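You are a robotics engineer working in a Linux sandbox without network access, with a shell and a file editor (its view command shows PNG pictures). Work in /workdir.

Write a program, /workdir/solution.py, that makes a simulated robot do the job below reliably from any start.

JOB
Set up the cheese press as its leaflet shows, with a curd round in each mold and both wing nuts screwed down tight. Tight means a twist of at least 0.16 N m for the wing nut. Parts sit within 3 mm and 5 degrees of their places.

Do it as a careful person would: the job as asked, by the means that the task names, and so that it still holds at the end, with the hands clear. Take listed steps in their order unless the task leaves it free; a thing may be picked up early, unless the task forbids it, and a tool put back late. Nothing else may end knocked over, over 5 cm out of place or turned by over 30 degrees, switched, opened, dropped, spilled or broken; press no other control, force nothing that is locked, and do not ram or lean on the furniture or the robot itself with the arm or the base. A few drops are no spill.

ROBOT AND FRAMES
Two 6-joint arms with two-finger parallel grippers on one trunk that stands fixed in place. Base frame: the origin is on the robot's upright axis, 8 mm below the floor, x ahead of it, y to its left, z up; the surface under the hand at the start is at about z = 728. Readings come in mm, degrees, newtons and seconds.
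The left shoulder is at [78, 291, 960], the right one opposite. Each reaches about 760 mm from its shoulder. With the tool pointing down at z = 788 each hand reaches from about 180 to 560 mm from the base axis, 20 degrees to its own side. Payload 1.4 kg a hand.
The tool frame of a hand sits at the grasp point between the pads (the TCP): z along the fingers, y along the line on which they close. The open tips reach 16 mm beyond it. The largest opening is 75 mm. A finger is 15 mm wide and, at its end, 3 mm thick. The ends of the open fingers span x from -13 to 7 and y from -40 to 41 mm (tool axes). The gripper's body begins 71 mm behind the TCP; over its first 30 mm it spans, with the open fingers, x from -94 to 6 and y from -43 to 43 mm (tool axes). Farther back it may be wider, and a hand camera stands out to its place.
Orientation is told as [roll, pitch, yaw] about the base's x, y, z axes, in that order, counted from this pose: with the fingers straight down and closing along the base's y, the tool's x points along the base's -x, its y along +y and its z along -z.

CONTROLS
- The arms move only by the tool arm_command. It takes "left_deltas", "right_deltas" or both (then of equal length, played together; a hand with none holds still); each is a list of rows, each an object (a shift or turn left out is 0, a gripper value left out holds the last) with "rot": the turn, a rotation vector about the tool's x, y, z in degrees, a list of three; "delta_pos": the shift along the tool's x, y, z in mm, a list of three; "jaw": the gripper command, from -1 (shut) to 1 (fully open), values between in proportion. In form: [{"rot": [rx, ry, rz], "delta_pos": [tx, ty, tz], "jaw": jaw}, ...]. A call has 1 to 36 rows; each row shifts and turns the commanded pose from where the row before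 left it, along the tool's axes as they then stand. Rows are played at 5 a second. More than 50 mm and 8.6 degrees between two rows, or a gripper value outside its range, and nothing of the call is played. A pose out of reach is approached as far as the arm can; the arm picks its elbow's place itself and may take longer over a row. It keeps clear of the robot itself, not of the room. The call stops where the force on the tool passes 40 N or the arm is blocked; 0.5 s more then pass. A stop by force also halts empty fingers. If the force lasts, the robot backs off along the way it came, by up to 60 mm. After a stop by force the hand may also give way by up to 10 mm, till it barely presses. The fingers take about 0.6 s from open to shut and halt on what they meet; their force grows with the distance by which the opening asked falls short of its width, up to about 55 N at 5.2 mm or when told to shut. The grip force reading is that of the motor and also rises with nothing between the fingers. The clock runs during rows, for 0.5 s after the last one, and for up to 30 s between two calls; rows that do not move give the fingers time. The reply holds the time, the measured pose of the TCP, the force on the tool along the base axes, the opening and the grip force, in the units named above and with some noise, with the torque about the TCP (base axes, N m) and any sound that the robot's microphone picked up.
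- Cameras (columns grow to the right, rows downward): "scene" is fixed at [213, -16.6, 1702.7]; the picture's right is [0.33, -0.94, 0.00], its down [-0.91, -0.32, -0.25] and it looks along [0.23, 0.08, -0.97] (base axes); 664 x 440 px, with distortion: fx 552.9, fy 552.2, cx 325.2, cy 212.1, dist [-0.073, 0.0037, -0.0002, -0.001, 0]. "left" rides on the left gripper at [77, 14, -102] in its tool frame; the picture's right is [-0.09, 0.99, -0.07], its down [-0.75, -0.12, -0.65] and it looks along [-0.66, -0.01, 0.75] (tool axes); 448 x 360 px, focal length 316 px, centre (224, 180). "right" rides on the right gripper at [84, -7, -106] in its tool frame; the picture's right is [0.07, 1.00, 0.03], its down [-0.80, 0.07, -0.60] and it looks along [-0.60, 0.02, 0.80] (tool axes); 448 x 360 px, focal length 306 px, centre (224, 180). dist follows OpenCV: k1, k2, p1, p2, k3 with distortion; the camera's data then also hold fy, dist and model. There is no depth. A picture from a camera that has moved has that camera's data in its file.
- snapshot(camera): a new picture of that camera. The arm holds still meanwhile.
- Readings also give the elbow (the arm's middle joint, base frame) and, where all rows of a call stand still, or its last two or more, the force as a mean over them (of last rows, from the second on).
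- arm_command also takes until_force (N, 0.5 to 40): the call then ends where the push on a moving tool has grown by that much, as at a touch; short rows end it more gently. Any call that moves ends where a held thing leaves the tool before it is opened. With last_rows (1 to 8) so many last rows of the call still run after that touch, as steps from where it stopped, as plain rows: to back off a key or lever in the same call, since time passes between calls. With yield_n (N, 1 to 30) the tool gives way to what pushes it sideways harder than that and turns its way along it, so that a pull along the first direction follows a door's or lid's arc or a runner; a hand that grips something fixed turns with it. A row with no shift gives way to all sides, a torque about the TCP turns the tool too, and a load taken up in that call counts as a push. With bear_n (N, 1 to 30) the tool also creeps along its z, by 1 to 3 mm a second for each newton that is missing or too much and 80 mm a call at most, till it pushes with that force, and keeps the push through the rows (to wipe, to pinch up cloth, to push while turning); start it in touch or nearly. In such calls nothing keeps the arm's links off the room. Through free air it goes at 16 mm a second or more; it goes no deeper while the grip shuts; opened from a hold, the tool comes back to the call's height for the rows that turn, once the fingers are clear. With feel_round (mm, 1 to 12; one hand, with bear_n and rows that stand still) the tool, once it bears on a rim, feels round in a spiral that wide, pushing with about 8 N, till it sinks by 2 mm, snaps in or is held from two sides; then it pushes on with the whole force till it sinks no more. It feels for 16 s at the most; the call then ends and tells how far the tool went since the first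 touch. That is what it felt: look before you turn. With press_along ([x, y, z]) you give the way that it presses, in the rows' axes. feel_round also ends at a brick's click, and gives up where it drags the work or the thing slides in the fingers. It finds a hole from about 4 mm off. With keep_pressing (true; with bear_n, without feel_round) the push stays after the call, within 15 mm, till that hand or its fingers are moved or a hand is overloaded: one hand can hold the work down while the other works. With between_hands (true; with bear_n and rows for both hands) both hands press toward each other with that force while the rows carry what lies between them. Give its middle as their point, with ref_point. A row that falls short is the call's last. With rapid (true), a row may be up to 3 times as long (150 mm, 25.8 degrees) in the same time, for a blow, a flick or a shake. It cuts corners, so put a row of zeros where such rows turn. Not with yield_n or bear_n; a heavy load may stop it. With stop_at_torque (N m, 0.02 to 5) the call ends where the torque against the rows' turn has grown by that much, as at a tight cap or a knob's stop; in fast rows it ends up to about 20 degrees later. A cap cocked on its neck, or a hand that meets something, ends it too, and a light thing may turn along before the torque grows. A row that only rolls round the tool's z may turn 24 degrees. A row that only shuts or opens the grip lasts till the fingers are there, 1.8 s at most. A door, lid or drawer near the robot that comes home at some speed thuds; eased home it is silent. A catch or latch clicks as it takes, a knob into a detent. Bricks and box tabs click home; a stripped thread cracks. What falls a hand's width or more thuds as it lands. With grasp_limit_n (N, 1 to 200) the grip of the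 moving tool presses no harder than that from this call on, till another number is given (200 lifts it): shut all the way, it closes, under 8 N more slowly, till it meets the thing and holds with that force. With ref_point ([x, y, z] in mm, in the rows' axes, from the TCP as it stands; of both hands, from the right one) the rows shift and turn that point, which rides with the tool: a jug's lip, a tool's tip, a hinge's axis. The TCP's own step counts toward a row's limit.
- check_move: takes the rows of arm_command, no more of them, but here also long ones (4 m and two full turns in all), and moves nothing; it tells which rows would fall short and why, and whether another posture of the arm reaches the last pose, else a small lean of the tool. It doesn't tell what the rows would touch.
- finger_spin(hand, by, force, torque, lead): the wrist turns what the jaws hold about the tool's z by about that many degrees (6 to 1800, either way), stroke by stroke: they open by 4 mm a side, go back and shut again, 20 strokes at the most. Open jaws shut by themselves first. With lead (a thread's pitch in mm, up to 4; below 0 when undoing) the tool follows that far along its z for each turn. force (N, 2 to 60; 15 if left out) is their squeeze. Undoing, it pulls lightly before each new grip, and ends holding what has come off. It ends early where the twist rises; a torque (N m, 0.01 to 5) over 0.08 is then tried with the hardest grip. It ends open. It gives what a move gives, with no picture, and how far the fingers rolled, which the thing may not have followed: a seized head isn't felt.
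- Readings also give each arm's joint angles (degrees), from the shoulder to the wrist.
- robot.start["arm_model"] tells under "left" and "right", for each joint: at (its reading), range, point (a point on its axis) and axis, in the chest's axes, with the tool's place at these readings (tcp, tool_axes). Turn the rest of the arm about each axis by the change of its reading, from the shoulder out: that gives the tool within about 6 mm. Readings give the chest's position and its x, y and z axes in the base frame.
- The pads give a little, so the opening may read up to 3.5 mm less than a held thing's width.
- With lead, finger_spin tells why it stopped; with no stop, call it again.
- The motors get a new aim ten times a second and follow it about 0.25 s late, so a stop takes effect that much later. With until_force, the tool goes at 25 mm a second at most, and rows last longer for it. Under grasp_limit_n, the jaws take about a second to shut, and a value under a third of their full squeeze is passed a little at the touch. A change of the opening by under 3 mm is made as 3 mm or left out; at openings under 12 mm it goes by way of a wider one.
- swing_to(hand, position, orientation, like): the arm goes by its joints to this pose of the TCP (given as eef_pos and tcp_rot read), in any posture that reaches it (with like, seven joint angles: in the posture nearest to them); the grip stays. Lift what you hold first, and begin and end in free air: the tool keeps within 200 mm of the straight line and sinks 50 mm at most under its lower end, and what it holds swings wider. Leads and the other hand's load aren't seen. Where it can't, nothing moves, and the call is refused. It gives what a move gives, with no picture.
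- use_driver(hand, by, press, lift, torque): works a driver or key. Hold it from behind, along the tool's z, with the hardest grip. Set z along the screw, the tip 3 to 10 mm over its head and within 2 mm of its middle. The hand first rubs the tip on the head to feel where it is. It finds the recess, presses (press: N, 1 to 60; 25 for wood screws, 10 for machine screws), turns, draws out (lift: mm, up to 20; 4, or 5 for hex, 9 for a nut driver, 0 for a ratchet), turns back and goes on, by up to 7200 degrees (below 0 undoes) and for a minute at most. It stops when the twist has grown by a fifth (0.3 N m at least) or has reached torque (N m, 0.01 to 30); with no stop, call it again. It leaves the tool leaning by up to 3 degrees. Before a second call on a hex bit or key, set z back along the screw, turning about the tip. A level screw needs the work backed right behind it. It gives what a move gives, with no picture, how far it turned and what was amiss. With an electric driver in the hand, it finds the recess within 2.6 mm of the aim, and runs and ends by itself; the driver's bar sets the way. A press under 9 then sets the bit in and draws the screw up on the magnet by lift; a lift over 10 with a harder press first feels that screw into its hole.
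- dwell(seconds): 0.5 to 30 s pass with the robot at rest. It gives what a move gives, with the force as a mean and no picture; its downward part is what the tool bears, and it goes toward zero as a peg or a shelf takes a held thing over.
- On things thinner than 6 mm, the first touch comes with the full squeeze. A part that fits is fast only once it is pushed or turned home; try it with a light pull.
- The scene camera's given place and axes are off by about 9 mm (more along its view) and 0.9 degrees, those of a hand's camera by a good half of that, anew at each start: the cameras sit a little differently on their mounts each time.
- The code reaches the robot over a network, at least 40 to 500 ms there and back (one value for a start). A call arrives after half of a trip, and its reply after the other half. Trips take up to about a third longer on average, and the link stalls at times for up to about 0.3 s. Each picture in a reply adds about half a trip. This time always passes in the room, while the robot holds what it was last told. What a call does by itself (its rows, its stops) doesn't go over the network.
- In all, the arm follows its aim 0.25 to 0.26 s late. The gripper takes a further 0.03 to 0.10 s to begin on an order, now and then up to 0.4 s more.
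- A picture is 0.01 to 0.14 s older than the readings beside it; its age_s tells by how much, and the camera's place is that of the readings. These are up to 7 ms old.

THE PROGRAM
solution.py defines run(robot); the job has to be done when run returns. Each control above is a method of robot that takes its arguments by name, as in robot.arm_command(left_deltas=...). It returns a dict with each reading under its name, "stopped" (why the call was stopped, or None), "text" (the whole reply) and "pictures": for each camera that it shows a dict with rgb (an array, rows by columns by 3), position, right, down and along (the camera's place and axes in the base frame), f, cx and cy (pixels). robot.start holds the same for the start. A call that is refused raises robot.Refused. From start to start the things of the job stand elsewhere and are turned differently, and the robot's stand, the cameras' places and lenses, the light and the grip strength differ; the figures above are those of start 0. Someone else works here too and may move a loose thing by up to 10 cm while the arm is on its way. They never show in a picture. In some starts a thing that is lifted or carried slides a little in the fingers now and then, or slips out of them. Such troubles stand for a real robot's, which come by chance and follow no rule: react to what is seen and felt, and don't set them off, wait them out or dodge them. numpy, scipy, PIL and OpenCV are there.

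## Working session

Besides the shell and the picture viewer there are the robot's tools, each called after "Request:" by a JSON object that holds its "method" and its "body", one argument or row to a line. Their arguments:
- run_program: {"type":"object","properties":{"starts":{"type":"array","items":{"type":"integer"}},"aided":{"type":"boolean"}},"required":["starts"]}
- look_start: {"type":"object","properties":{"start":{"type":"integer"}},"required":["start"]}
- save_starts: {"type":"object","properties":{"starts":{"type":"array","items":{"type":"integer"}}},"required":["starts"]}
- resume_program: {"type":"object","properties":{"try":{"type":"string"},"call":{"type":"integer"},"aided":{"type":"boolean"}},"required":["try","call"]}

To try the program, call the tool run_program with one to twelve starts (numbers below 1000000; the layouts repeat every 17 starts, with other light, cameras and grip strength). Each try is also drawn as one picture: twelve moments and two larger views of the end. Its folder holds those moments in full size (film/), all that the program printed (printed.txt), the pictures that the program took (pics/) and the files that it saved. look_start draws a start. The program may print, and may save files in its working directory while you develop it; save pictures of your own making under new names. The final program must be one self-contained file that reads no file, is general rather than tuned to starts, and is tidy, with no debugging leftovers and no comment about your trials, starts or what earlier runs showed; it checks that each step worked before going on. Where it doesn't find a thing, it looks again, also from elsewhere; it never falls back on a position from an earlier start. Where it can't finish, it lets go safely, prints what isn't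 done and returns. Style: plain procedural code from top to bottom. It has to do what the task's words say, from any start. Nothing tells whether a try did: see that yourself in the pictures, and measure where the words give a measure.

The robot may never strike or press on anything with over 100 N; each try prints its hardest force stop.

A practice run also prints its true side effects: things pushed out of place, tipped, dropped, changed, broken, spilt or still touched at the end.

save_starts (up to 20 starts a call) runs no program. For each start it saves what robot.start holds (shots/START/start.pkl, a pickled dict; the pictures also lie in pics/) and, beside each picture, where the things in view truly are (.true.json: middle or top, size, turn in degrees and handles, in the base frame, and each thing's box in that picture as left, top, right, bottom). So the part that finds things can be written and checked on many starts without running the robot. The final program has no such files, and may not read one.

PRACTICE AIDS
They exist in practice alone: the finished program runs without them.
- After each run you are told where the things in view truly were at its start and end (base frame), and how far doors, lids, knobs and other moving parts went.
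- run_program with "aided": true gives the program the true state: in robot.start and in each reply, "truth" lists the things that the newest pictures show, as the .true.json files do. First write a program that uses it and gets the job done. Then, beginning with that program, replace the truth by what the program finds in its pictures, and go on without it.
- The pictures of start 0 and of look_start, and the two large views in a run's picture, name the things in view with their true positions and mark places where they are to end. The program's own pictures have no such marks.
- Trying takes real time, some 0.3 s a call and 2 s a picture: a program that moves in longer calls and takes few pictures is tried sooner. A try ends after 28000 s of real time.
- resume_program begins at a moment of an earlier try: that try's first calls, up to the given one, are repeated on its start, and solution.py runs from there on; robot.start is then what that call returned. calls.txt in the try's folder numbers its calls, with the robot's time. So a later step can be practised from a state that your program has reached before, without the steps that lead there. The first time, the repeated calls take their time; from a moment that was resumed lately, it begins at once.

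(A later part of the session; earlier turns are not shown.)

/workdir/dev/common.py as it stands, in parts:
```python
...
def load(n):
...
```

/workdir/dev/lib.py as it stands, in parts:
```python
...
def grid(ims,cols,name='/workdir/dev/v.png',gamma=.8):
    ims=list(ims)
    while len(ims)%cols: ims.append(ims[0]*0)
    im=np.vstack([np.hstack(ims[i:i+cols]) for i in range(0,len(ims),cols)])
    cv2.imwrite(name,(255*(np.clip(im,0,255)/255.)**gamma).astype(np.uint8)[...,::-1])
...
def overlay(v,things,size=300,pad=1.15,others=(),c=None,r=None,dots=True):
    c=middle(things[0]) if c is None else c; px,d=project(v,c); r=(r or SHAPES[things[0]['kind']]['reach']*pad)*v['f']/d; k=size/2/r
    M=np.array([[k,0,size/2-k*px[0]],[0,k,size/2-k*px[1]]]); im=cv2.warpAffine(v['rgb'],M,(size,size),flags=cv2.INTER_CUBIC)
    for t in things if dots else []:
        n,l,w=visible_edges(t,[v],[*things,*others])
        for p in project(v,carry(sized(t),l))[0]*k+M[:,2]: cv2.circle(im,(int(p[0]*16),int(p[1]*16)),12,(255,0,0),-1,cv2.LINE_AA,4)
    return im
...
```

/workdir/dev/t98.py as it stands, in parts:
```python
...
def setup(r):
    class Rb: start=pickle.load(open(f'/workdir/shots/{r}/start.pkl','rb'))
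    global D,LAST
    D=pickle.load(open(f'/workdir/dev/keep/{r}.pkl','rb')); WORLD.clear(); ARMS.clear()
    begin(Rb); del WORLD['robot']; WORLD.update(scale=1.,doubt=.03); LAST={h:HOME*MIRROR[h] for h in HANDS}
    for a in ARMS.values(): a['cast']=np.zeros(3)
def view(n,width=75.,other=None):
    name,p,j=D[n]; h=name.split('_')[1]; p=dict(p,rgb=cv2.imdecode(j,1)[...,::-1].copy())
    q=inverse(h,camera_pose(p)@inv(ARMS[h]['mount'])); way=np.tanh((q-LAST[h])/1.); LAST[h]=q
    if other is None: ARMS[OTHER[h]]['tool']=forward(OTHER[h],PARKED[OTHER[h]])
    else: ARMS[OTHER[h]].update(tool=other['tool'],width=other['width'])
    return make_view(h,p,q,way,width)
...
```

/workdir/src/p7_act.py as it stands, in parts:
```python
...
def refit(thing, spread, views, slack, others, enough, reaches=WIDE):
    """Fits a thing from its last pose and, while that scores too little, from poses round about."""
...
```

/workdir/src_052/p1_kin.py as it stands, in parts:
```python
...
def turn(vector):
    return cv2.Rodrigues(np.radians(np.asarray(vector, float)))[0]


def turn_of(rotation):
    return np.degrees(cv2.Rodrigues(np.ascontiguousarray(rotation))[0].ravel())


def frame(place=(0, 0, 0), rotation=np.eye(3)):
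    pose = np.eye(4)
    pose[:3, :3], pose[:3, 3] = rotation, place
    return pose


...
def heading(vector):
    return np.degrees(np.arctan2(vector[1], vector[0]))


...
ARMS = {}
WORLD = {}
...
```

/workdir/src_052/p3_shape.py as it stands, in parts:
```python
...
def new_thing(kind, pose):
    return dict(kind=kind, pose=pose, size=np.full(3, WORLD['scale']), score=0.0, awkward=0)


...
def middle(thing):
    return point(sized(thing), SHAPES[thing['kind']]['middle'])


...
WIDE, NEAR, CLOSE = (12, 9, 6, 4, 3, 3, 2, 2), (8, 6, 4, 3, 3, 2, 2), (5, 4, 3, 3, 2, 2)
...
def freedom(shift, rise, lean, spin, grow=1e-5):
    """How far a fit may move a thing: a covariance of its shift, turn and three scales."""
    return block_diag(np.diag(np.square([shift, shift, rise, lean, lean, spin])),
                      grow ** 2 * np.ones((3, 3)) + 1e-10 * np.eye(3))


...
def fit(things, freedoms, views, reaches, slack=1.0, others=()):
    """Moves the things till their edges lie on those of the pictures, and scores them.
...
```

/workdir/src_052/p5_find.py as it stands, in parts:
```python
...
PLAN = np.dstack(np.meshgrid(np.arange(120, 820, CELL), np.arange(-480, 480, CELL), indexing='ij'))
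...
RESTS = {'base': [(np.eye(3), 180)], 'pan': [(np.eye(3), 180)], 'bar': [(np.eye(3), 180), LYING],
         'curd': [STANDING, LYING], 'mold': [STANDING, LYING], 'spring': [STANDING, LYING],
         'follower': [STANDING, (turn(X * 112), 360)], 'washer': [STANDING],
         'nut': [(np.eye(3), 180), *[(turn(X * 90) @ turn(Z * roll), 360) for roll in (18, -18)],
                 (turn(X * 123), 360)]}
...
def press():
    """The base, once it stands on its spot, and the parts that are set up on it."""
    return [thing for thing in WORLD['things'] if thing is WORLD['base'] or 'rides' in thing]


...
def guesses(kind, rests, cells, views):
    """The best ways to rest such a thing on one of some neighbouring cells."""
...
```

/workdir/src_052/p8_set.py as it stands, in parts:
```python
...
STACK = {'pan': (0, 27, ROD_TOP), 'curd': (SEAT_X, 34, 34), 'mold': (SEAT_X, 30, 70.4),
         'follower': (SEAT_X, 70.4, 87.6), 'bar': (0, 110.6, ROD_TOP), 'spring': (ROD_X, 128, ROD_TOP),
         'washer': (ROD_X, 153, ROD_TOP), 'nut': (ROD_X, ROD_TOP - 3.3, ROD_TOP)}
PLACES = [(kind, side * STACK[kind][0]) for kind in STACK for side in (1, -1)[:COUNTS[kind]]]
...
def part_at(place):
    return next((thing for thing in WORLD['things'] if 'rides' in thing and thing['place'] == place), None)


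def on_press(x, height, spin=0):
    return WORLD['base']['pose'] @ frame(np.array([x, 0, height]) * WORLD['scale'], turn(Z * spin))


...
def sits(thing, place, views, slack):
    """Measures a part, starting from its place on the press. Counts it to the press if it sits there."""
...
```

View /workdir/dev/v.png

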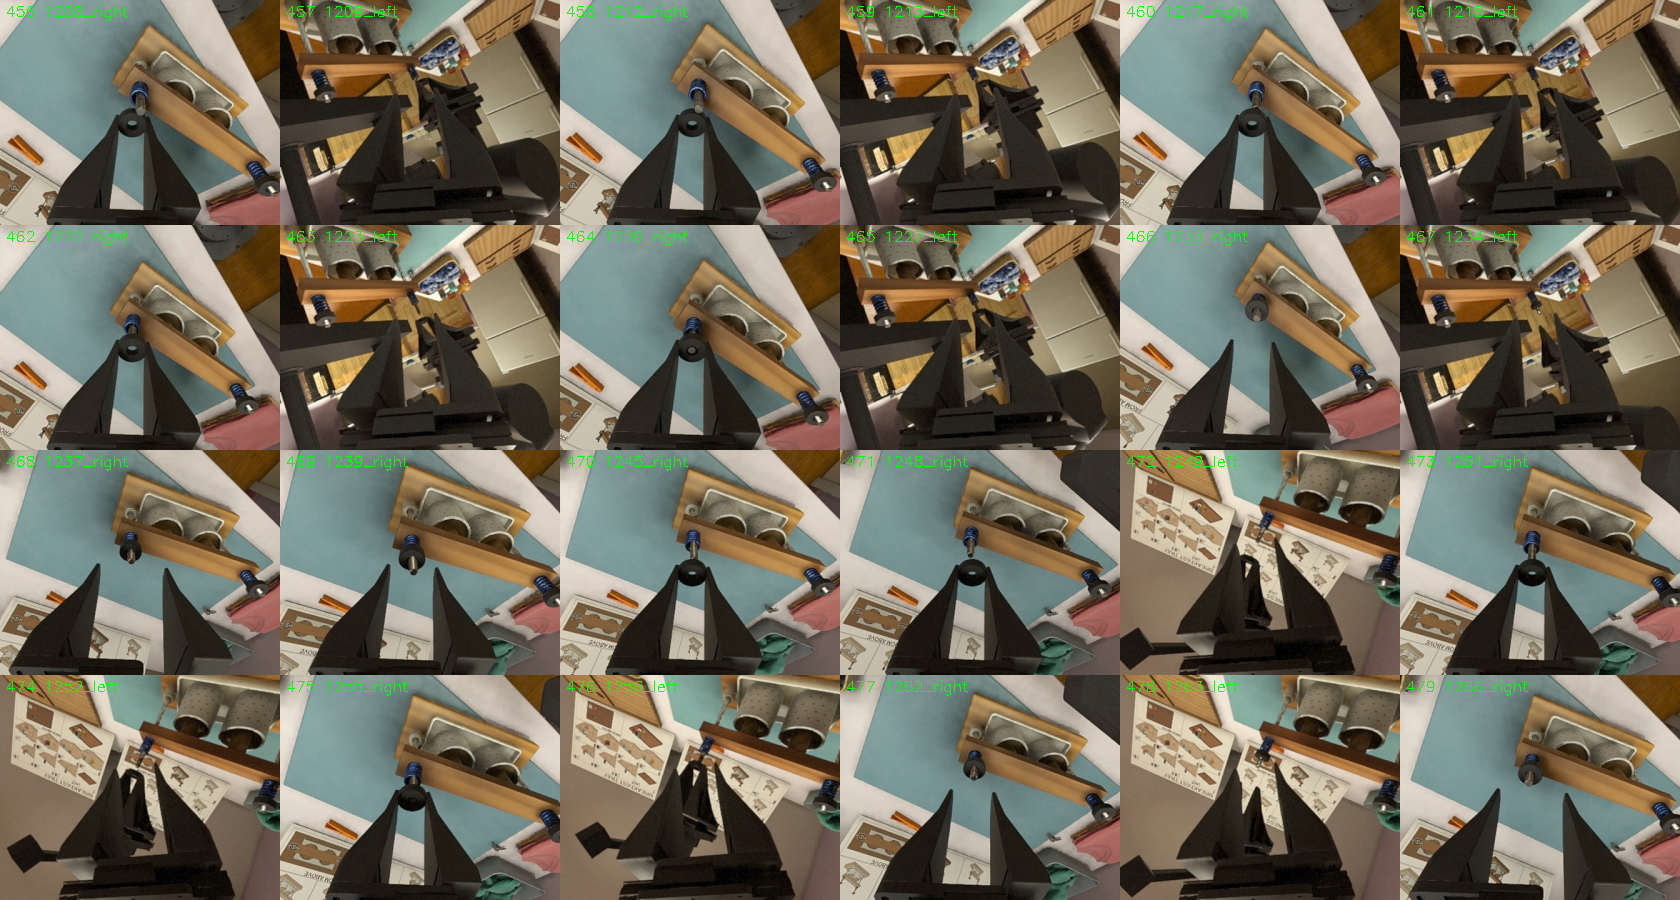

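```bash
cd /workdir/dev; ls ../runs/052_start232 | head; sed -n 1,400p ../src/p3_shape.py
```

```text
calls.txt
film
film.png
pics
printed.txt
solution.py
# ---------------------------------------------------------------- the parts' shapes

def circle(radius, x=0.0):
    return dict(radius=radius, centre=np.array([x, 0.0]))


def polygon(corners):
    corners = np.array(corners, float)
    normals = unit(np.roll(corners, -1, 0) - corners) @ [[0, -1], [1, 0]]
    normals *= np.sign(dot(normals, corners - corners.mean(0)))[:, None]
    return dict(corners=corners, normals=normals, levels=dot(normals, corners))


def rectangle(length, width):
    return polygon(np.array([[1, 1], [-1, 1], [-1, -1], [1, -1]]) * [length / 2, width / 2])


def solid(section, low, high, holes=(), rotation=np.eye(3), creases=True):
    """A section with holes, drawn out from low to high along the z axis of rotation."""
    return dict(section=section, low=low, high=high, holes=holes, rotation=rotation, creases=creases)


def along_section(section, spacing):
    """Points round a section and the direction in which it runs at each."""
    if 'radius' in section:
        angle = np.linspace(0, 2 * np.pi, max(12, int(6.3 * section['radius'] / spacing)), endpoint=False)
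        out = np.c_[np.cos(angle), np.sin(angle)]
        return section['centre'] + out * section['radius'], out @ [[0, 1], [-1, 0]]
    places, ways = [], []
    for a, b in zip(section['corners'], np.roll(section['corners'], -1, 0)):
        count = max(1, round(norm(b - a) / spacing))
        places += [a + (b - a) * (k + 0.5) / count for k in range(count)]
        ways += [unit(b - a)] * count
    return np.array(places), np.array(ways)


def shape(spacing, *solids):
    """Edge samples (place, direction, radius of a cylinder's outline) and surface points of solids."""
    edges, skin = [], []
    for piece in solids:
        low, high, rotation = piece['low'], piece['high'], piece['rotation']
        count = max(1, round((high - low) / spacing))
        heights = low + (high - low) * (np.arange(count) + 0.5) / count
        section, rows = piece['section'], []
        for outline, z in itertools.product((section, *piece['holes']), (low, high)):
            rows += [(*place, z, *way, 0, 0) for place, way in zip(*along_section(outline, spacing))]
        if 'radius' in section:
            rows += [(*section['centre'], z, *Z, side * section['radius']) for z in heights for side in (1, -1)]
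        elif piece['creases']:
            rows += [(*corner, z, *Z, 0) for z in heights for corner in section['corners']]
        edges.append(np.array(rows) @ block_diag(rotation, rotation, 1).T)
        skin += [rotation @ [*place, z] for place in along_section(section, 9)[0]
                 for z in np.linspace(low, high, 2 + int((high - low) / 12))]
    skin = np.array(skin)
    middle = (skin.min(0) + skin.max(0)) / 2
    return dict(solids=solids, edges=np.vstack(edges), skin=skin, middle=middle,
                height=skin[:, 2].max(), reach=norm(skin - middle, axis=1).max() + 3)


ROD_X, ROD_RADIUS, ROD_TOP, BASE_TOP = 84.4, 3.3, 171.5, 25.0
SEAT_X, SEAT_TOP, PAN_FLOOR, PAN_RIM = 33.8, 7.0, 3.0, 14.5
WING = np.array([[5, 1.4], [11.2, 3], [20, 14.4], [18.3, 19.6], [12.2, 19.5], [6, 10.6]])
WING_SPAN, OVER_HUB = 40.0, 12.5
UPRIGHT_PLATE = np.array([X, Z, -Y]).T
SHAPES = {
    'board': shape(12, solid(rectangle(550, 338), -12, -1.2, creases=False)),
    'base': shape(7, solid(rectangle(210.2, 99), 0, BASE_TOP),
                  *[solid(circle(ROD_RADIUS, x), BASE_TOP, ROD_TOP) for x in (ROD_X, -ROD_X)]),
    'pan': shape(6, solid(rectangle(144, 75), 0, PAN_RIM, [rectangle(138.4, 69.4)], creases=False),
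                 solid(rectangle(138.4, 69.4), 1, PAN_FLOOR, creases=False),
                 *[solid(circle(radius, x), top - 0.4, top) for x in (SEAT_X, -SEAT_X)
                   for radius, top in ((24.6, PAN_FLOOR + 0.8), (23, SEAT_TOP))],
                 *[solid(circle(9.5, x), 0, 21.3, [circle(4.5, x)]) for x in (ROD_X, -ROD_X)]),
    'bar': shape(6, solid(rectangle(201.5, 30.6), 0, 17.4, [circle(4.5, x) for x in (ROD_X, -ROD_X)])),
    'curd': shape(5, solid(circle(23), 2.6, 33.8), solid(circle(20.4), 0, 36.4)),
    'mold': shape(5, solid(circle(27.8), 0, 57.6, [circle(25.6)])),
    'follower': shape(4, solid(circle(23.75), 0, 7.7), solid(circle(11), 7.7, 39.6)),
    'spring': shape(3, solid(circle(8.2), 0.4, 24.7, [circle(5.5)])),
    'washer': shape(1.8, solid(circle(12), 0, 8.7, [circle(4.6)])),
    'nut': shape(2.5, solid(circle(7.7), 0, 10.5, [circle(4.2)]),
                 *[solid(polygon(WING * [side, 1]), -1.7, 1.7, rotation=UPRIGHT_PLATE, creases=False)
                   for side in (1, -1)]),
}


def new_thing(kind, pose):
    return dict(kind=kind, pose=pose, size=np.full(3, WORLD['scale']), score=0.0, awkward=0)


def sized(thing):
    """The thing's pose with its scale, and with the squash that fingers give a soft thing."""
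    return thing['pose'] @ thing.get('squash', np.eye(4)) * np.r_[thing['size'], 1]


def middle(thing):
    return point(sized(thing), SHAPES[thing['kind']]['middle'])


def section_distance(section, places):
    if 'radius' in section:
        return norm(places - section['centre'], axis=-1) - section['radius']
    return (places @ section['normals'].T - section['levels']).max(-1)


def distance(thing, points):
    """How far each point is from the thing; below zero inside it."""
    local, least = carry(inv(sized(thing)), points), np.inf
    for piece in SHAPES[thing['kind']]['solids']:
        p = local @ piece['rotation']
        flat = section_distance(piece['section'], p[..., :2])
        for hole in piece['holes']:
            flat = np.maximum(flat, -section_distance(hole, p[..., :2]))
        tall = np.maximum(piece['low'] - p[..., 2], p[..., 2] - piece['high'])
        least = np.minimum(least, np.where((flat > 0) & (tall > 0), np.hypot(flat, tall), np.maximum(flat, tall)))
    return least


def section_span(section, start, way):
    """Where lines enter and leave a section, in multiples of way."""
    if 'radius' in section:
        start = start - section['centre']
        a, b = dot(way, way) + 1e-12, dot(start, way)
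        half = np.sqrt(np.maximum(b * b - a * (dot(start, start) - section['radius'] ** 2), 0))
        return (-b - half) / a, (-b + half) / a
    rate = way @ section['normals'].T + 1e-12
    meet = (section['levels'] - start @ section['normals'].T) / rate
    return np.where(rate < 0, meet, -1e6).max(-1), np.where(rate > 0, meet, 1e6).min(-1)


def hides(thing, points, eyes):
    """Whether the thing stands between each point and its eye."""
    back = inv(sized(thing))
    start = carry(back, points)
    way = carry(back, eyes) - start
    length, inside = norm(way, axis=-1), 0
    for piece in SHAPES[thing['kind']]['solids']:
        p, w = start @ piece['rotation'], way / length[..., None] @ piece['rotation'] + 1e-12
        a, b = (piece['low'] - p[..., 2]) / w[..., 2], (piece['high'] - p[..., 2]) / w[..., 2]
        first, last = np.maximum(np.minimum(a, b), 0), np.minimum(np.maximum(a, b), length)
        for section in (piece['section'], *piece['holes']):
            enter, leave = section_span(section, p[..., :2], w[..., :2])
            through = np.maximum(np.minimum(leave, last) - np.maximum(enter, first), 0)
            inside = inside + (through if section is piece['section'] else -through)
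    return inside > 0.6


# ---------------------------------------------------------------- fitting shapes to pictures

# How many pixels far a fit looks for edges, round by round.
WIDE, NEAR, CLOSE = (12, 9, 6, 4, 3, 3, 2, 2), (8, 6, 4, 3, 3, 2, 2), (5, 4, 3, 3, 2, 2)


def visible_edges(thing, views, others):
    """The thing's edge samples that show: view number, place and direction in the thing's frame."""
    pose, edges = sized(thing), SHAPES[thing['kind']]['edges']
    eyes = np.array([view['pose'][:3, 3] for view in views])
    to_eye = carry(inv(pose), eyes)[:, None] - edges[:, :3]
    sideways = cross(edges[:, 3:6], to_eye)
    lean = np.minimum(abs(edges[:, 6:]) / (norm(sideways, axis=-1, keepdims=True) + 1e-9), 1)
    local = edges[:, :3] + (unit(sideways) * edges[:, 6:] * np.sqrt(1 - lean ** 2)
                            + unit(cross(sideways, edges[:, 3:6])) * abs(edges[:, 6:]) * lean)
    points = carry(pose, local)
    shown = np.array([sample(view['free'], project(view, p[None])[0])[0] > 0.9 for view, p in zip(views, points)])
    number, index = np.nonzero(shown & (lean[..., 0] < 0.8) & (norm(sideways, axis=-1) > 0.1 * norm(to_eye, axis=-1)))
    keep = ~hides(thing, points[number, index], eyes[number]) & ~screened(points[number, index], eyes[number])
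    centre = middle(thing)
    for other in others:
        away = middle(other) - centre
        aside = norm(cross(unit(eyes - centre), away), axis=1).min()
        if other is not thing and aside < SHAPES[thing['kind']]['reach'] + SHAPES[other['kind']]['reach']:
            keep &= ~hides(other, points[number, index], eyes[number])
    return number[keep], local[number[keep], index[keep]], edges[index[keep], 3:6]


def find_edges(views, number, points, ways, reach):
    """Looks to both sides of each edge sample for an edge in its picture.

    Gives how many pixels off the edge lies, how clear it is (0 to 1), and the pixels per mm
    by which a shift of the sample moves it toward that side.
    """
    poses = np.array([view['pose'] for view in views])[number]
    focal = np.array([view['f'] for view in views])[number, None]
    local = np.einsum('ni,nij->nj', points - poses[:, :3, 3], poses[:, :3, :3])
    depth = np.maximum(local[:, 2:], 1)
    plane = cross(local, np.einsum('ni,nij->nj', ways, poses[:, :3, :3]))
    plane /= norm(plane[:, :2], axis=1, keepdims=True) + 1e-9
    normal = plane[:, :2]
    steps = np.arange(-np.ceil(reach) - 1, np.ceil(reach) + 2)
    pixels = (local[:, :2] / depth * focal)[:, None] + steps[:, None] * normal[:, None]
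    field = np.zeros(pixels.shape, np.float32)
    for k in np.unique(number):
        at = pixels[number == k] + views[k]['centre']
        field[number == k] = sample(views[k]['edges'], at) * sample(views[k]['free'], at)[..., None]
    response = dot(field, np.c_[normal[:, 0] ** 2 - normal[:, 1] ** 2, 2 * normal[:, 0] * normal[:, 1]][:, None])
    before, here, after = response[:, :-2], np.maximum(response[:, 1:-1], 0), response[:, 2:]
    clear = here ** 2 / (here ** 2 + 1) * here ** 2 / (dot(field, field)[:, 1:-1] + 1e-9)
    clear *= (here > before) & (here >= after)
    best = np.arange(len(points)), (clear * np.exp(-(steps[1:-1] / reach) ** 2)).argmax(1)
    bend = np.maximum(2 * here[best] - before[best] - after[best], 1e-6)
    offset = steps[1:-1][best[1]] + np.clip((after[best] - before[best]) / (2 * bend), -0.5, 0.5)
    return offset, clear[best], np.einsum('nij,nj->ni', poses[:, :3, :3], plane) * focal / depth


def freedom(shift, rise, lean, spin, grow=1e-5):
    """How far a fit may move a thing: a covariance of its shift, turn and three scales."""
    return block_diag(np.diag(np.square([shift, shift, rise, lean, lean, spin])),
                      grow ** 2 * np.ones((3, 3)) + 1e-10 * np.eye(3))


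def camera_freedom(view, slack):
    """How far a camera may be off: by slack mm to any side, and by the play of the arm's first joint."""
    swing = view['jacobian'][:, 0] * slack / 5
    return np.diag(np.repeat([slack, min(slack, 1) / 4], 3) ** 2) + np.outer(swing, swing)


def fit(things, freedoms, views, reaches, slack=1.0, others=()):
    """Moves the things till their edges lie on those of the pictures, and scores them.

    Each camera may be off by slack mm (one number, or one for each view). A thing's entry
    'rides' names an earlier thing that it is fixed to.
    """
    count = 9 * len(things)
    eyes = np.array([view['pose'][:3, 3] for view in views])
    prior = block_diag(*map(inv, [*freedoms, *map(camera_freedom, views, np.ones(len(views)) * slack)]))
    state = np.zeros(len(prior))
    lead = [next((j for j, t in enumerate(things) if t is thing.get('rides')), k) for k, thing in enumerate(things)]
    for round_number, reach in enumerate((*reaches, 2)):
        if round_number % 3 == 0 or round_number == len(reaches):
            samples = [visible_edges(thing, views, [*things, *others]) for thing in things]
        slopes, offsets, clears = [], [], []
        pivots = [middle(things[k]) for k in lead]
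        for thing, k, pivot, (number, local, ways) in zip(things, lead, pivots, samples):
            pose = sized(thing)
            points = carry(pose, local)
            shift, rotation = state[count:].reshape(-1, 2, 3)[number].transpose(1, 0, 2)
            seen = points + shift + np.radians(cross(rotation, points - eyes[number]))
            offset, clear, pull = find_edges(views, number, seen, ways @ pose[:3, :3].T, reach)
            slope = np.zeros((len(points), len(state)))
            slope[:, 9 * k:9 * k + 9] = np.c_[pull, np.radians(cross(points - pivot, pull)),
                                              pull @ pose[:3, :3] * local]
            slope[np.arange(len(points))[:, None], count + 6 * number[:, None] + np.arange(6)] = \
                np.c_[pull, np.radians(cross(points - eyes[number], pull))]
            slopes.append(slope)
            offsets.append(offset)
            clears.append(clear)
            support = clear * np.exp(-(offset / np.maximum(1.2, 0.8 * norm(pull, axis=1))) ** 2)
            thing['shown'] = np.bincount(number, minlength=len(views))
            thing['scores'] = np.bincount(number, support, len(views)) / (thing['shown'] + 2)
            thing['score'] = support.sum() / (len(support) + 10)
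        if round_number == len(reaches):
            for view, (shift, rotation) in zip(views, state[count:].reshape(-1, 2, 3)):
                view['fitted'] = frame(view['pose'][:3, 3] - shift, turn(-rotation) @ view['pose'][:3, :3])
            return
        slope, offset, clear = np.vstack(slopes), np.concatenate(offsets), np.concatenate(clears)
        step = np.zeros(len(state))
        for tolerance in (reach, reach / 2, reach / 3):
            weighted = slope.T * clear / (1 + ((offset - slope @ step) / tolerance) ** 2) ** 2 / (1 + tolerance ** 2)
            step = np.linalg.solve(weighted @ slope + prior, weighted @ offset - prior @ state)
        state += step
        for thing, k, pivot in zip(things, lead, pivots):
            shift, rotation, grow = step[9 * k:9 * k + 9].reshape(3, 3)
            thing['pose'] = frame(pivot + shift, turn(rotation)) @ frame(-pivot) @ thing['pose']
            thing['size'] = thing['size'] * (1 + grow)
```

```bash
cd /workdir/dev; cat ../src/p2_cam.py; grep -n "CALIBRATION" -A6 ../src/p1_kin.py | head -60
```

```text
# ---------------------------------------------------------------- pictures and calibration

# Cross-sections of the finger on the +y side: z, least and most x, y of its pad and of its back.
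FINGER = np.array([[16, 0, 6.5, 0, 2.6], [0, -12, 6, 0.1, 7], [-20, -27, 5.5, 0.3, 16],
                   [-40, -51, 5, 0.6, 24], [-52, -85, 5, 0.8, 26], [-62, -92, 5, 1, 28]])
FINGER_TIP = np.array([4.5, 1.5, 15.2])
SLIDE = np.array(list(itertools.product((-94, 2), (-48, 48), (-62, -86))), float)


def finger_sections(width):
    """The corners of the fingers' cross-sections: side, section, corner, xyz."""
    z, least, most, pad, back = FINGER.T
    corners = np.array([[most, pad, z], [most - back / 8, back, z], [least, back, z], [least, pad, z]])
    corners = corners.transpose(2, 0, 1) + Y * width / 2
    return np.array([corners, corners * [1, -1, 1]])


def camera_pose(picture):
    u, _, v = np.linalg.svd(np.array([picture['right'], picture['down'], picture['along']]).T)
    return frame(picture['position'], u @ v)


def project(view, points):
    local = (points - view['pose'][:3, 3]) @ view['pose'][:3, :3]
    depth = np.maximum(local[..., 2], 1)
    return local[..., :2] / depth[..., None] * view['f'] + view['centre'], depth


def rays(view, pixels):
    flat = (np.asarray(pixels, float) - view['centre']) / view['f']
    return unit(np.c_[flat, np.ones(len(flat))]) @ view['pose'][:3, :3].T


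def screened(points, eyes):
    """Whether the robot's plate stands between each point and its eye."""
    part = (PLATE_HIGH - points[..., 2]) / np.maximum(eyes[..., 2] - points[..., 2], 1)
    return (part > 0) & (part < 1) & (points[..., 0] + part * (eyes[..., 0] - points[..., 0]) < PLATE_FRONT)


def sample(image, pixels):
    """The image's values at an array (rows, columns, 2) of places; zero outside of it."""
    return cv2.remap(image, pixels.astype(np.float32), None, cv2.INTER_LINEAR)


def mount(hand):
    fix = ARMS[hand]['calibration']
    return ARMS[hand]['mount'] @ frame(fix[6:9], turn(fix[9:12]))


def locate_camera(view):
    hand = view['hand']
    links = chain(hand, true_angles(hand, view['angles'], view['way']) + view['slack'], foot_error(hand))
    view['tool'] = links[-1]
    view['pose'] = links[-1] @ mount(hand)
    view['jacobian'] = jacobian(links, view['pose'][:3, 3])


def gripper_free(view):
    """1 where the grippers leave the view free."""
    free = np.zeros(view['rgb'].shape[:2], np.uint8)
    free[1:-1, 1:-1] = 1
    for tool, width in ((view['tool'], view['width']), view['other']):
        pieces = [side[k:k + 2].reshape(-1, 3) for side in finger_sections(width) for k in range(len(FINGER) - 1)]
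        for piece in pieces + [SLIDE]:
            outline, depth = project(view, carry(tool, piece))
            if depth.min() > 10:
                cv2.fillConvexPoly(free, cv2.convexHull(outline.round().astype(np.int32)), 0)
    return cv2.erode(free, np.ones((5, 5))).astype(np.float32)


def edge_field(rgb, free):
    """Each pixel's colour gradient in units of the grain, as a vector at twice its angle."""
    smooth = np.log(cv2.GaussianBlur(rgb.astype(np.float32), (0, 0), 0.6) + 40)
    gx, gy = cv2.Scharr(smooth, -1, 1, 0) / 32, cv2.Scharr(smooth, -1, 0, 1) / 32
    field = np.dstack([dot(gx, gx) - dot(gy, gy), 2 * dot(gx, gy)])
    strength = np.sqrt(norm(field, axis=2)) + 1e-6
    return field / strength[..., None] / np.float32(2 * np.percentile(strength[free > 0], 35) + 0.012)


def prepare_view(view):
    locate_camera(view)
    view['free'] = gripper_free(view)
    view['colour'] = np.log(cv2.GaussianBlur(view['rgb'].astype(np.float32), (0, 0), 1.0) + 10)
    view['edges'] = edge_field(view['rgb'], view['free'])


def make_view(hand, picture, angles, way, width):
    exact = inverse(hand, camera_pose(picture) @ inv(ARMS[hand]['mount']))
    view = dict(hand=hand, rgb=np.asarray(picture['rgb'], np.uint8), f=picture['f'],
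                centre=np.array([picture['cx'], picture['cy']]) - 0.5, way=way, width=width,
                angles=exact if abs(exact - angles).max() < 3 else angles, slack=np.zeros(6),
                other=(ARMS[OTHER[hand]]['tool'], ARMS[OTHER[hand]]['width']))
    prepare_view(view)
    return view


def finger_tips(views):
    """Where the two open finger tips show in a hand's pictures, and the mask of the gripper."""
    stack = np.array([view['rgb'].max(2) for view in views], np.float32)
    light = cv2.GaussianBlur(np.sort(stack, 0)[-max(len(views) // 2, 1):].mean(0), (0, 0), 0.6)
    level = cv2.threshold(light.astype(np.uint8), 0, 255, cv2.THRESH_OTSU)[0]
    labels, _ = ndimage.label(light < level)
    gripper = np.isin(labels, labels[-40:][labels[-40:] > 0])
    fine = cv2.resize(light, None, fx=4, fy=4, interpolation=cv2.INTER_CUBIC) < level
    fine &= np.kron(ndimage.binary_dilation(gripper), np.ones((4, 4), bool))
    dark = (np.argwhere(fine)[:, ::-1] - 1.5) / 4
    view, tips = views[0], []
    for side in (1, -1):
        tip = (FINGER_TIP + Y * view['width'] / 2) * [1, side, 1]
        guess, back = project(view, carry(view['tool'], np.array([tip, tip + [-8, 3 * side, -20]])))[0]
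        near = dark[norm(dark - guess, axis=1) < 60]
        reach = (near - guess) @ unit(guess - back)
        if len(near) and reach.max() < 45:
            tips.append((tip, near[reach > reach.max() - 3].mean(0)))
    return tips, gripper


def match_features(views, gap, ratio):
    """Pairs of like features in two pictures whose rays pass within gap of each other."""
    pairs = []
    for (i, a), (j, b) in itertools.combinations(enumerate(views), 2):
        if min(len(a['spots']), len(b['spots'])) < 5:
            continue
        likeness = a['looks'] @ b['looks'].T
        first, second = np.arange(len(likeness)), likeness.argmax(1)
        rival, best = np.partition(likeness, -2, axis=1)[:, -2:].T
        ray_a, ray_b = rays(a, a['spots']), rays(b, b['spots'][second])
        between, normal = b['pose'][:3, 3] - a['pose'][:3, 3], cross(ray_a, ray_b)
        far = dot(cross(between, ray_b), normal) / np.maximum(dot(normal, normal), 1e-9)
        good = ((likeness.argmax(0)[second] == first) & (1 - best < ratio ** 2 * (1 - rival))
                & (abs(unit(normal) @ between) < gap) & (far > 80))
        if good.sum() >= 4:
            pairs.append((i, j, a['spots'][good], b['spots'][second[good]]))
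    return pairs


def adjust_calibration(views, pairs, tolerance):
    """One least squares step that brings matched rays together and the finger tips into place."""
    size = len(CALIBRATION)
    spread = np.r_[CALIBRATION_SPREAD, CALIBRATION_SPREAD, np.tile(JOINT_SCATTER, len(views))]
    state = np.concatenate([ARMS[hand]['calibration'] - CALIBRATION for hand in HANDS]
                           + [view['slack'] for view in views])
    curvature, pull = np.diag(spread ** -2), state / spread ** 2
    motion = np.zeros((len(views), 6, len(state)))
    for k, view in enumerate(views):
        at = size * HANDS.index(view['hand'])
        motion[k, :, at:at + size] = view['jacobian'] @ joint_error_terms(view['hand'], view['angles'])
        motion[k, :, at + 6:at + 12] = np.kron(np.eye(2), view['pose'][:3, :3])
        motion[k, :3, at + 24:at + 27] = np.eye(3)
        motion[k, :, 2 * size + 6 * k:2 * size + 6 * k + 6] = view['jacobian']
    for i, j, spots_a, spots_b in pairs:
        a, b = rays(views[i], spots_a), rays(views[j], spots_b)
        between, normal = views[i]['pose'][:3, 3] - views[j]['pose'][:3, 3], cross(a, b)
        turn_a, turn_b = cross(a, cross(b, between)), cross(b, cross(between, a))
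        pixels = views[i]['f'] / np.sqrt(dot(turn_a, turn_a) + dot(turn_b, turn_b))
        miss = normal @ between * pixels
        shift = normal - np.outer(normal @ between, between) / (between @ between)
        slope = np.c_[shift, np.radians(turn_a), -shift, np.radians(turn_b)] * pixels[:, None]
        weighted = slope.T * 4 / tolerance ** 2 / (1 + (miss / tolerance) ** 2) ** 2
        both = np.vstack([motion[i], motion[j]])
        curvature += both.T @ (weighted @ slope) @ both
        pull += both.T @ (weighted @ miss)
    for k, tip, pixel in WORLD['tips']:
        view = views[k]
        local = point(inv(mount(view['hand'])), tip)
        lens = np.c_[np.eye(2), -local[:2] / local[2]] * view['f'] / local[2]
        slope = np.zeros((2, len(state)))
        at = size * HANDS.index(view['hand'])
        slope[:, at + 6:at + 12] = np.c_[-lens, np.radians(cross(lens, local))]
        miss = local[:2] / local[2] * view['f'] + view['centre'] - pixel
        curvature += slope.T @ slope * 2
        pull += slope.T @ miss * 2
    state -= np.linalg.solve(curvature, pull)
    for k, hand in enumerate(HANDS):
        ARMS[hand]['calibration'] = CALIBRATION + state[k * size:(k + 1) * size]
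    for view, slack in zip(views, state[2 * size:].reshape(-1, 6)):
        view['slack'] = slack
        locate_camera(view)


def describe(view, hidden):
    """Notes a picture's features, but for those near the hidden part of it."""
    room = (~ndimage.binary_dilation(hidden, iterations=5)).astype(np.uint8)
    spots, looks = cv2.SIFT_create(900, 3, 0.01).detectAndCompute(cv2.cvtColor(view['rgb'], cv2.COLOR_RGB2GRAY), room)
    view['spots'] = np.array([spot.pt for spot in spots]) - 0.25
    view['looks'] = np.sqrt(looks / looks.sum(1, keepdims=True)) if spots else None


def calibrate(views):
    """Finds the joints' zeros and the cameras' mounts from overlapping pictures of the room."""
    WORLD.update(survey=views, tips=[])
    for hand in HANDS:
        own = [k for k, view in enumerate(views) if view['hand'] == hand]
        found, gripper = finger_tips([views[k] for k in own])
        WORLD['tips'] += [(own[0], tip, pixel) for tip, pixel in found]
        for k in own:
            describe(views[k], gripper)
    for gap, ratio, tolerances in ((60, 0.75, (40, 30, 20, 14, 10, 7, 5, 3, 2)), (6, 0.9, (3, 2, 1.5, 1, 1, 1))):
        pairs = match_features(views, gap, ratio)
        for tolerance in tolerances:
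            adjust_calibration(views, pairs, tolerance)


def align(views):
    """Makes later pictures agree with each other and with those of the survey."""
    for view in views:
        describe(view, view['free'] == 0)
    pairs = match_features(WORLD['survey'] + views, 10, 0.85)
    for tolerance in (7, 5, 3, 2, 1.5, 1, 1):
        adjust_calibration(WORLD['survey'] + views, pairs, tolerance)


77:CALIBRATION = np.r_[0, -.6, .5, 0, 0, 0, np.zeros(6), 0, .045, .03, .28, .6, 0, 0, .07, .06, .12, .1, 0,
78-                    0, 0, 0]
79:CALIBRATION_SPREAD = np.r_[1.2, .5, .5, 3, 3, 3, 4, 4, 8, .35, .35, .35,
80-                           1e-3, .015, .02, .1, .3, 1e-3, 1e-3, .02, .02, .05, .04, 1e-3, 3, 3, 3]
81-JOINT_SCATTER = np.array([0.1, 0.04, 0.04, 0.05, 0.08, 0.12])
82-
83-# The plate that the arms stand on juts out over the table.
84-PLATE_FRONT, PLATE_LOW, PLATE_HIGH = 170, 794, 865
85-
```

```bash
cd /workdir/dev; cat > t99.py <<'E'
from t98 import *
setup('232'); A,W=pickle.load(open('cache/u232.pkl','rb')); ARMS.update(A); WORLD.update(W)
s0=WORLD['scale']
V=[view(n) for n in (466,467,468,477,478,479,520,521,522,523,524,525)]
WORLD['things']=[]
near=V
tr=guesses('base', RESTS['base'], PLAN[norm(PLAN - [340,0], axis=-1) < 80], near)
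for t in tr:
    t['pose']=t['pose']@frame(rotation=turn(Z*180*(t['pose'][1,0]<0)))
    refit(t,freedom(6,2,.5,4),near,1,[],0.5); print(middle(t),heading(t['pose'][:3,0]),t['score'])
b0=max(tr,key=lambda t:t['score'])
ims=[]
for s in (s0,1.04):
    WORLD['scale']=s; b=new_thing('base',b0['pose']); WORLD['base']=b; WORLD['things']=[b]
    for pl in PLACES[:-2]:
        WORLD['things'].append(dict(new_thing(pl[0],on_press(pl[1],STACK[pl[0]][1])),rides=b,place=pl))
    fit(press(),[freedom(5,3,.3,2)]*len(press()),V,WIDE,1.5); print('scale',s,b['pose'][:3,3],np.array([t['score'] for t in press()]))
    for pair in ((0,1),(3,4)):
      for pl in (PLACES[-3],PLACES[-4],PLACES[-5],PLACES[-7]):
        w=part_at(pl); vs=[V[k] for k in pair]; w.pop('height',None)
        def log(*a,**k): print(*a)
        globals()['log']=log; import lib; lib.log=log
        print(sits(w,pl,vs,[.2,1.5])); w['rides']=b
      for v in vs: ims.append(overlay(dict(v,pose=v['fitted']),press(),400,c=on_press(-40,120)[:3,3],r=120))
grid(ims,4)
E
python t99.py
```

```text
[389.98 -22.2  817.2 ] 100.013250128783 0.37684130247888775
[389.81 -22.17 817.16] 100.04290778451586 0.37655157297780345
[389.67 -22.19 817.21] 100.0586493639132 0.37774129578994636
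scale 1.0249726414499416 [388.8  -21.53 731.31] [0.46 0.46 0.   0.   0.45 0.43 0.22 0.33 0.48 0.51 0.49 0.43 0.18]
SET washer -84.4 [-0.49  0.24  1.64] 2.2931162440996804 0.28079867306506284 [0.42 0.16] [83 80]
True
SET washer 84.4 [0.09 0.37 1.23] 2.1326026925540225 0.43637250783750414 [0.46 0.45] [80 79]
True
SET spring -84.4 [0.08 0.6  0.18] 0.677411001705899 0.357130999613528 [0.61 0.32] [12 35]
True
SET bar 0 [ 0.81 -0.66 -1.84] 2.977067255137611 0.6397245278986378 [0.73 0.59] [115 127]
True
SET washer -84.4 [-0.2   1.66  2.18] 0.8515673248026331 0.31659252115594333 [0.33 0.32] [84 79]
True
SET washer 84.4 [ 0.65 -0.35  1.98] 1.8531934213816643 0.4338035127666155 [0.53 0.37] [78 78]
True
SET spring -84.4 [ 0.15  0.69 -0.7 ] 0.236514870897329 0.2988358252496306 [0.73 0.16] [15 38]
True
SET bar 0 [ 0.67 -1.24 -2.24] 3.2594623294495313 0.7264470105607628 [0.82 0.67] [110 106]
True
scale 1.04 [390.28 -20.43 727.05] [0.45 0.47 0.   0.   0.45 0.43 0.21 0.34 0.49 0.52 0.49 0.44 0.18]
SET washer -84.4 [-0.13  0.24  1.59] 2.2417026701626313 0.27627476892365277 [0.41 0.16] [83 80]
True
SET washer 84.4 [-0.1   0.58  1.24] 2.2951755056417933 0.4335933441665404 [0.46 0.44] [78 79]
True
SET spring -84.4 [0.41 0.55 0.06] 0.7820527848128465 0.35233843188366903 [0.62 0.31] [12 35]
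True
SET bar 0 [ 0.71 -0.66 -1.84] 3.148287138930917 0.626510273301906 [0.72 0.57] [116 128]
True
SET washer -84.4 [-0.03  1.65  2.19] 0.9624752399061365 0.3131134486487088 [0.33 0.32] [84 79]
True
SET washer 84.4 [ 0.48 -0.24  2.03] 1.8033986689473924 0.4532273460735344 [0.52 0.41] [78 67]
True
SET spring -84.4 [ 0.23  0.6  -0.9 ] 0.1683225546046406 0.2904672384604875 [0.69 0.15] [16 38]
True
SET bar 0 [ 0.77 -1.14 -2.17] 3.284345511878174 0.7201810592041199 [0.81 0.67] [110 106]
True
```

View /workdir/dev/v.png

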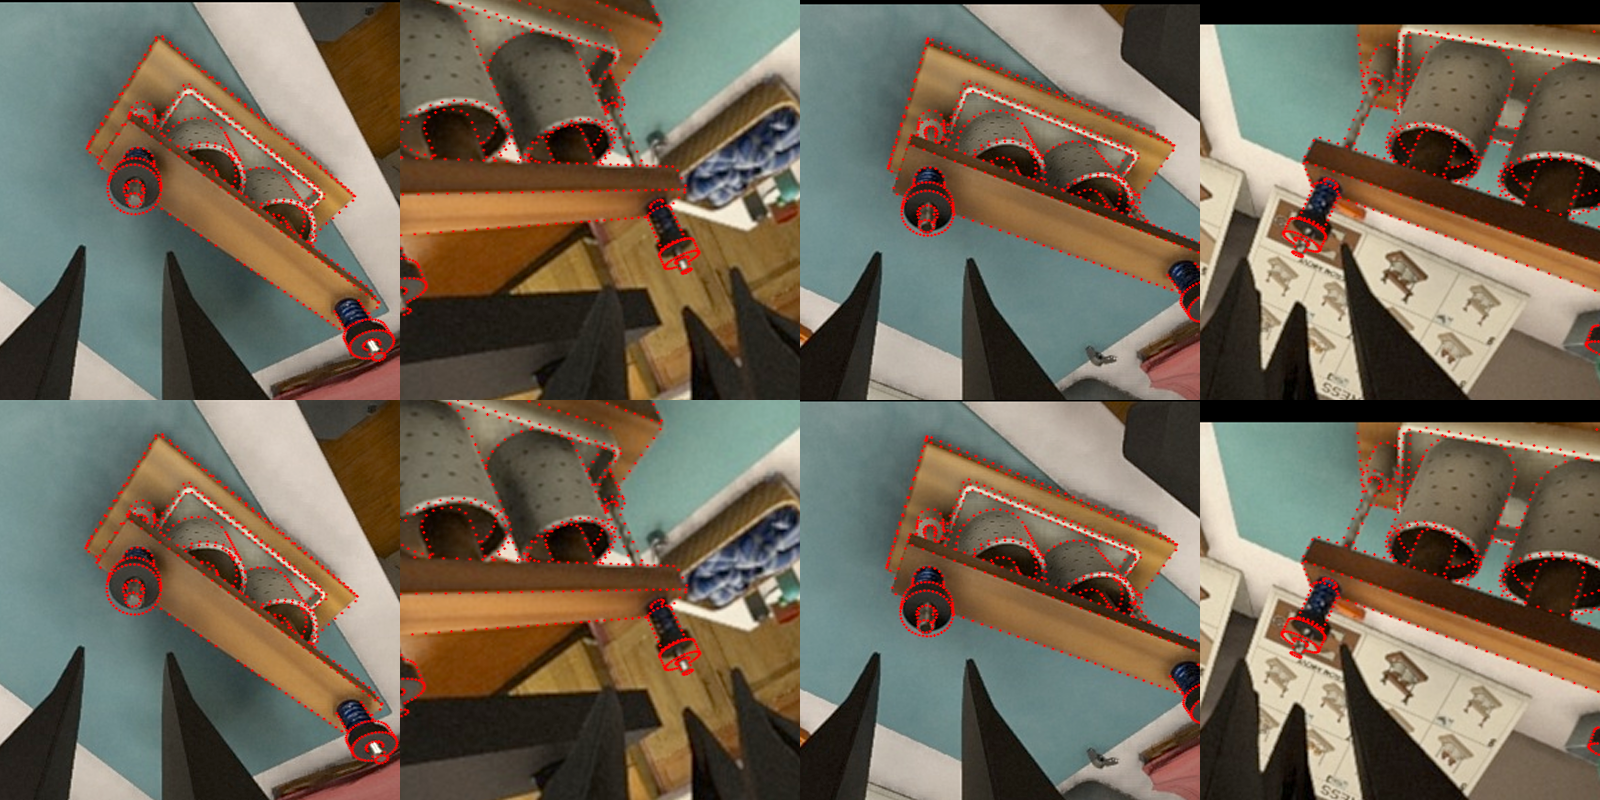

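```bash
cd /workdir/dev; cat >> t99.py <<'E'
print({k:v for k,v in D[467][1].items() if k!='rgb'})
WORLD['things']=[b]
for pl in PLACES[:-2]:
    WORLD['things'].append(dict(new_thing(pl[0],on_press(pl[1],STACK[pl[0]][1])),rides=b,place=pl))
ims=[]
for pair in ((0,1),(3,4),(6,7)):
    vs=[V[k] for k in pair]
    fit(press(),[freedom(3,2,.3,1)]*len(press()),vs,NEAR,[.2,1.5])
    for v in vs:
        print((v['fitted']-v['pose'])[:3,3],turn_of(v['fitted'][:3,:3]@v['pose'][:3,:3].T))
        for dots in (0,1): ims.append(overlay(dict(v,pose=v['fitted']),[b,part_at(PLACES[-7])],400,c=on_press(-84,140)[:3,3],r=50,dots=dots,others=press()))
grid(ims,4)
E
python t99.py | tail -8
```

```text
SET washer -84.4 [-0.03  1.65  2.19] 0.9624752399061365 0.3131134486487088 [0.33 0.32] [84 79]
True
SET washer 84.4 [ 0.48 -0.24  2.03] 1.8033986689473924 0.4532273460735344 [0.52 0.41] [78 67]
True
SET spring -84.4 [ 0.23  0.6  -0.9 ] 0.1683225546046406 0.2904672384604875 [0.69 0.15] [16 38]
True
SET bar 0 [ 0.77 -1.14 -2.17] 3.284345511878174 0.7201810592041199 [0.81 0.67] [110 106]
TrueTraceback (most recent call last):
  File "/workdir/dev/t99.py", line 26, in <module>
    print({k:v for k,v in D[467][1].items() if k!='rgb'})
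                          ^
NameError: name 'D' is not defined
```

View /workdir/dev/v.png

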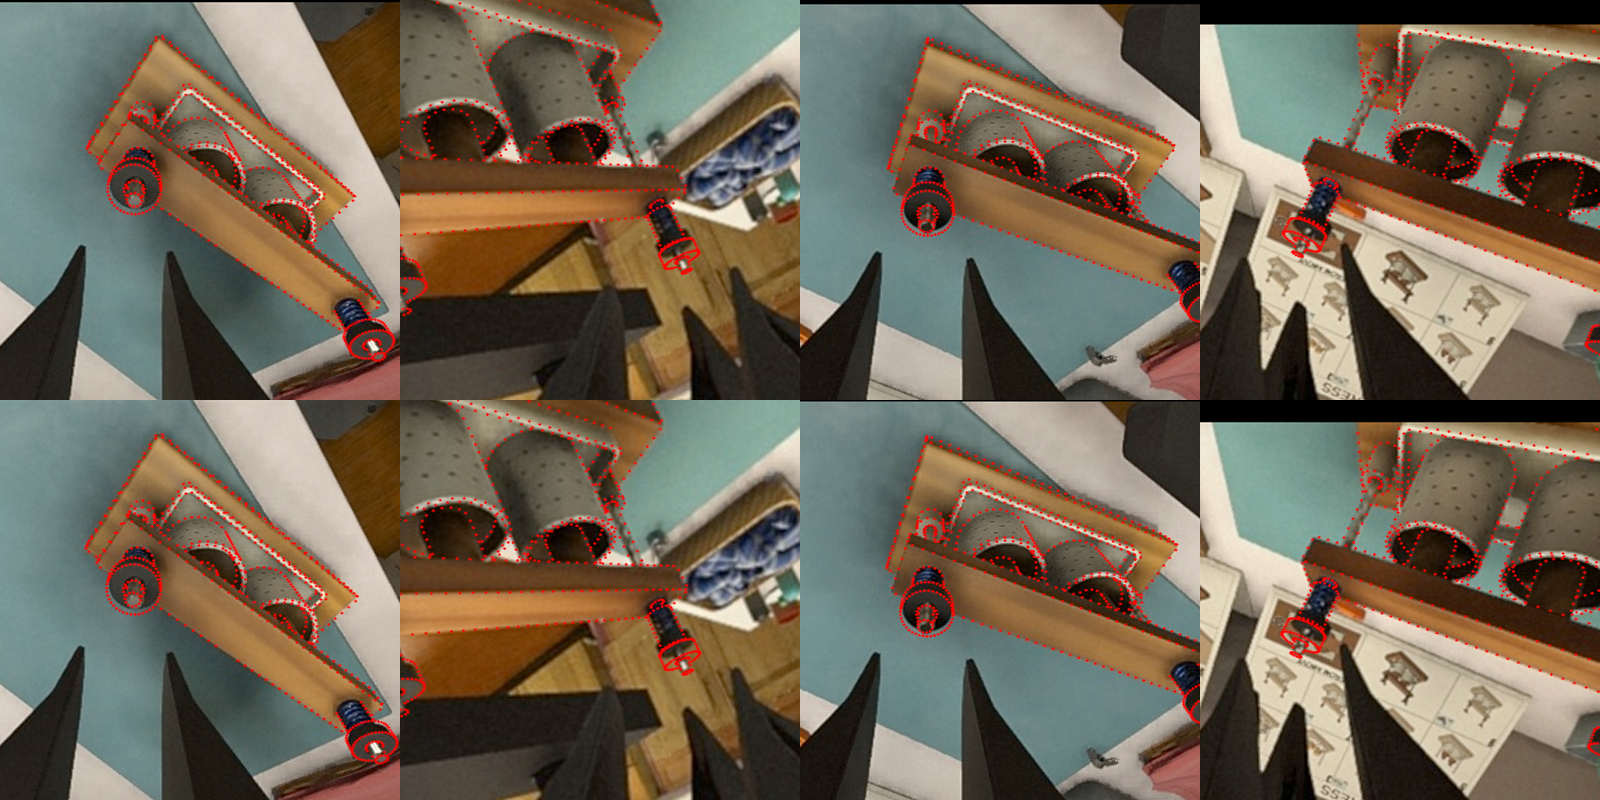

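```bash
cd /workdir/dev; sed -i 's/in D\[467\]/in sys.modules["t98"].D[467]/' t99.py; python t99.py | tail -7
```

```text
{'position': [570.4, 174.2, 995.7], 'right': [0.73, -0.543, 0.4149], 'down': [-0.4285, 0.1093, 0.8969], 'along': [-0.5324, -0.8326, -0.1529], 'f': 254.0, 'cx': 224.0, 'cy': 180.0, 'age_s': 0.095}
[ 0.01 -0.   -0.02] [-0.01 -0.01  0.  ]
[-0.39  0.17 -0.33] [-0.12  0.02 -0.26]
[ 0.01 -0.02 -0.  ] [0.   0.01 0.  ]
[-1.63 -0.03  0.31] [ 0.02 -0.   -0.23]
[-0.01  0.   -0.01] [-0. -0.  0.]
[0.29 0.31 0.31] [0.04 0.01 0.03]
```

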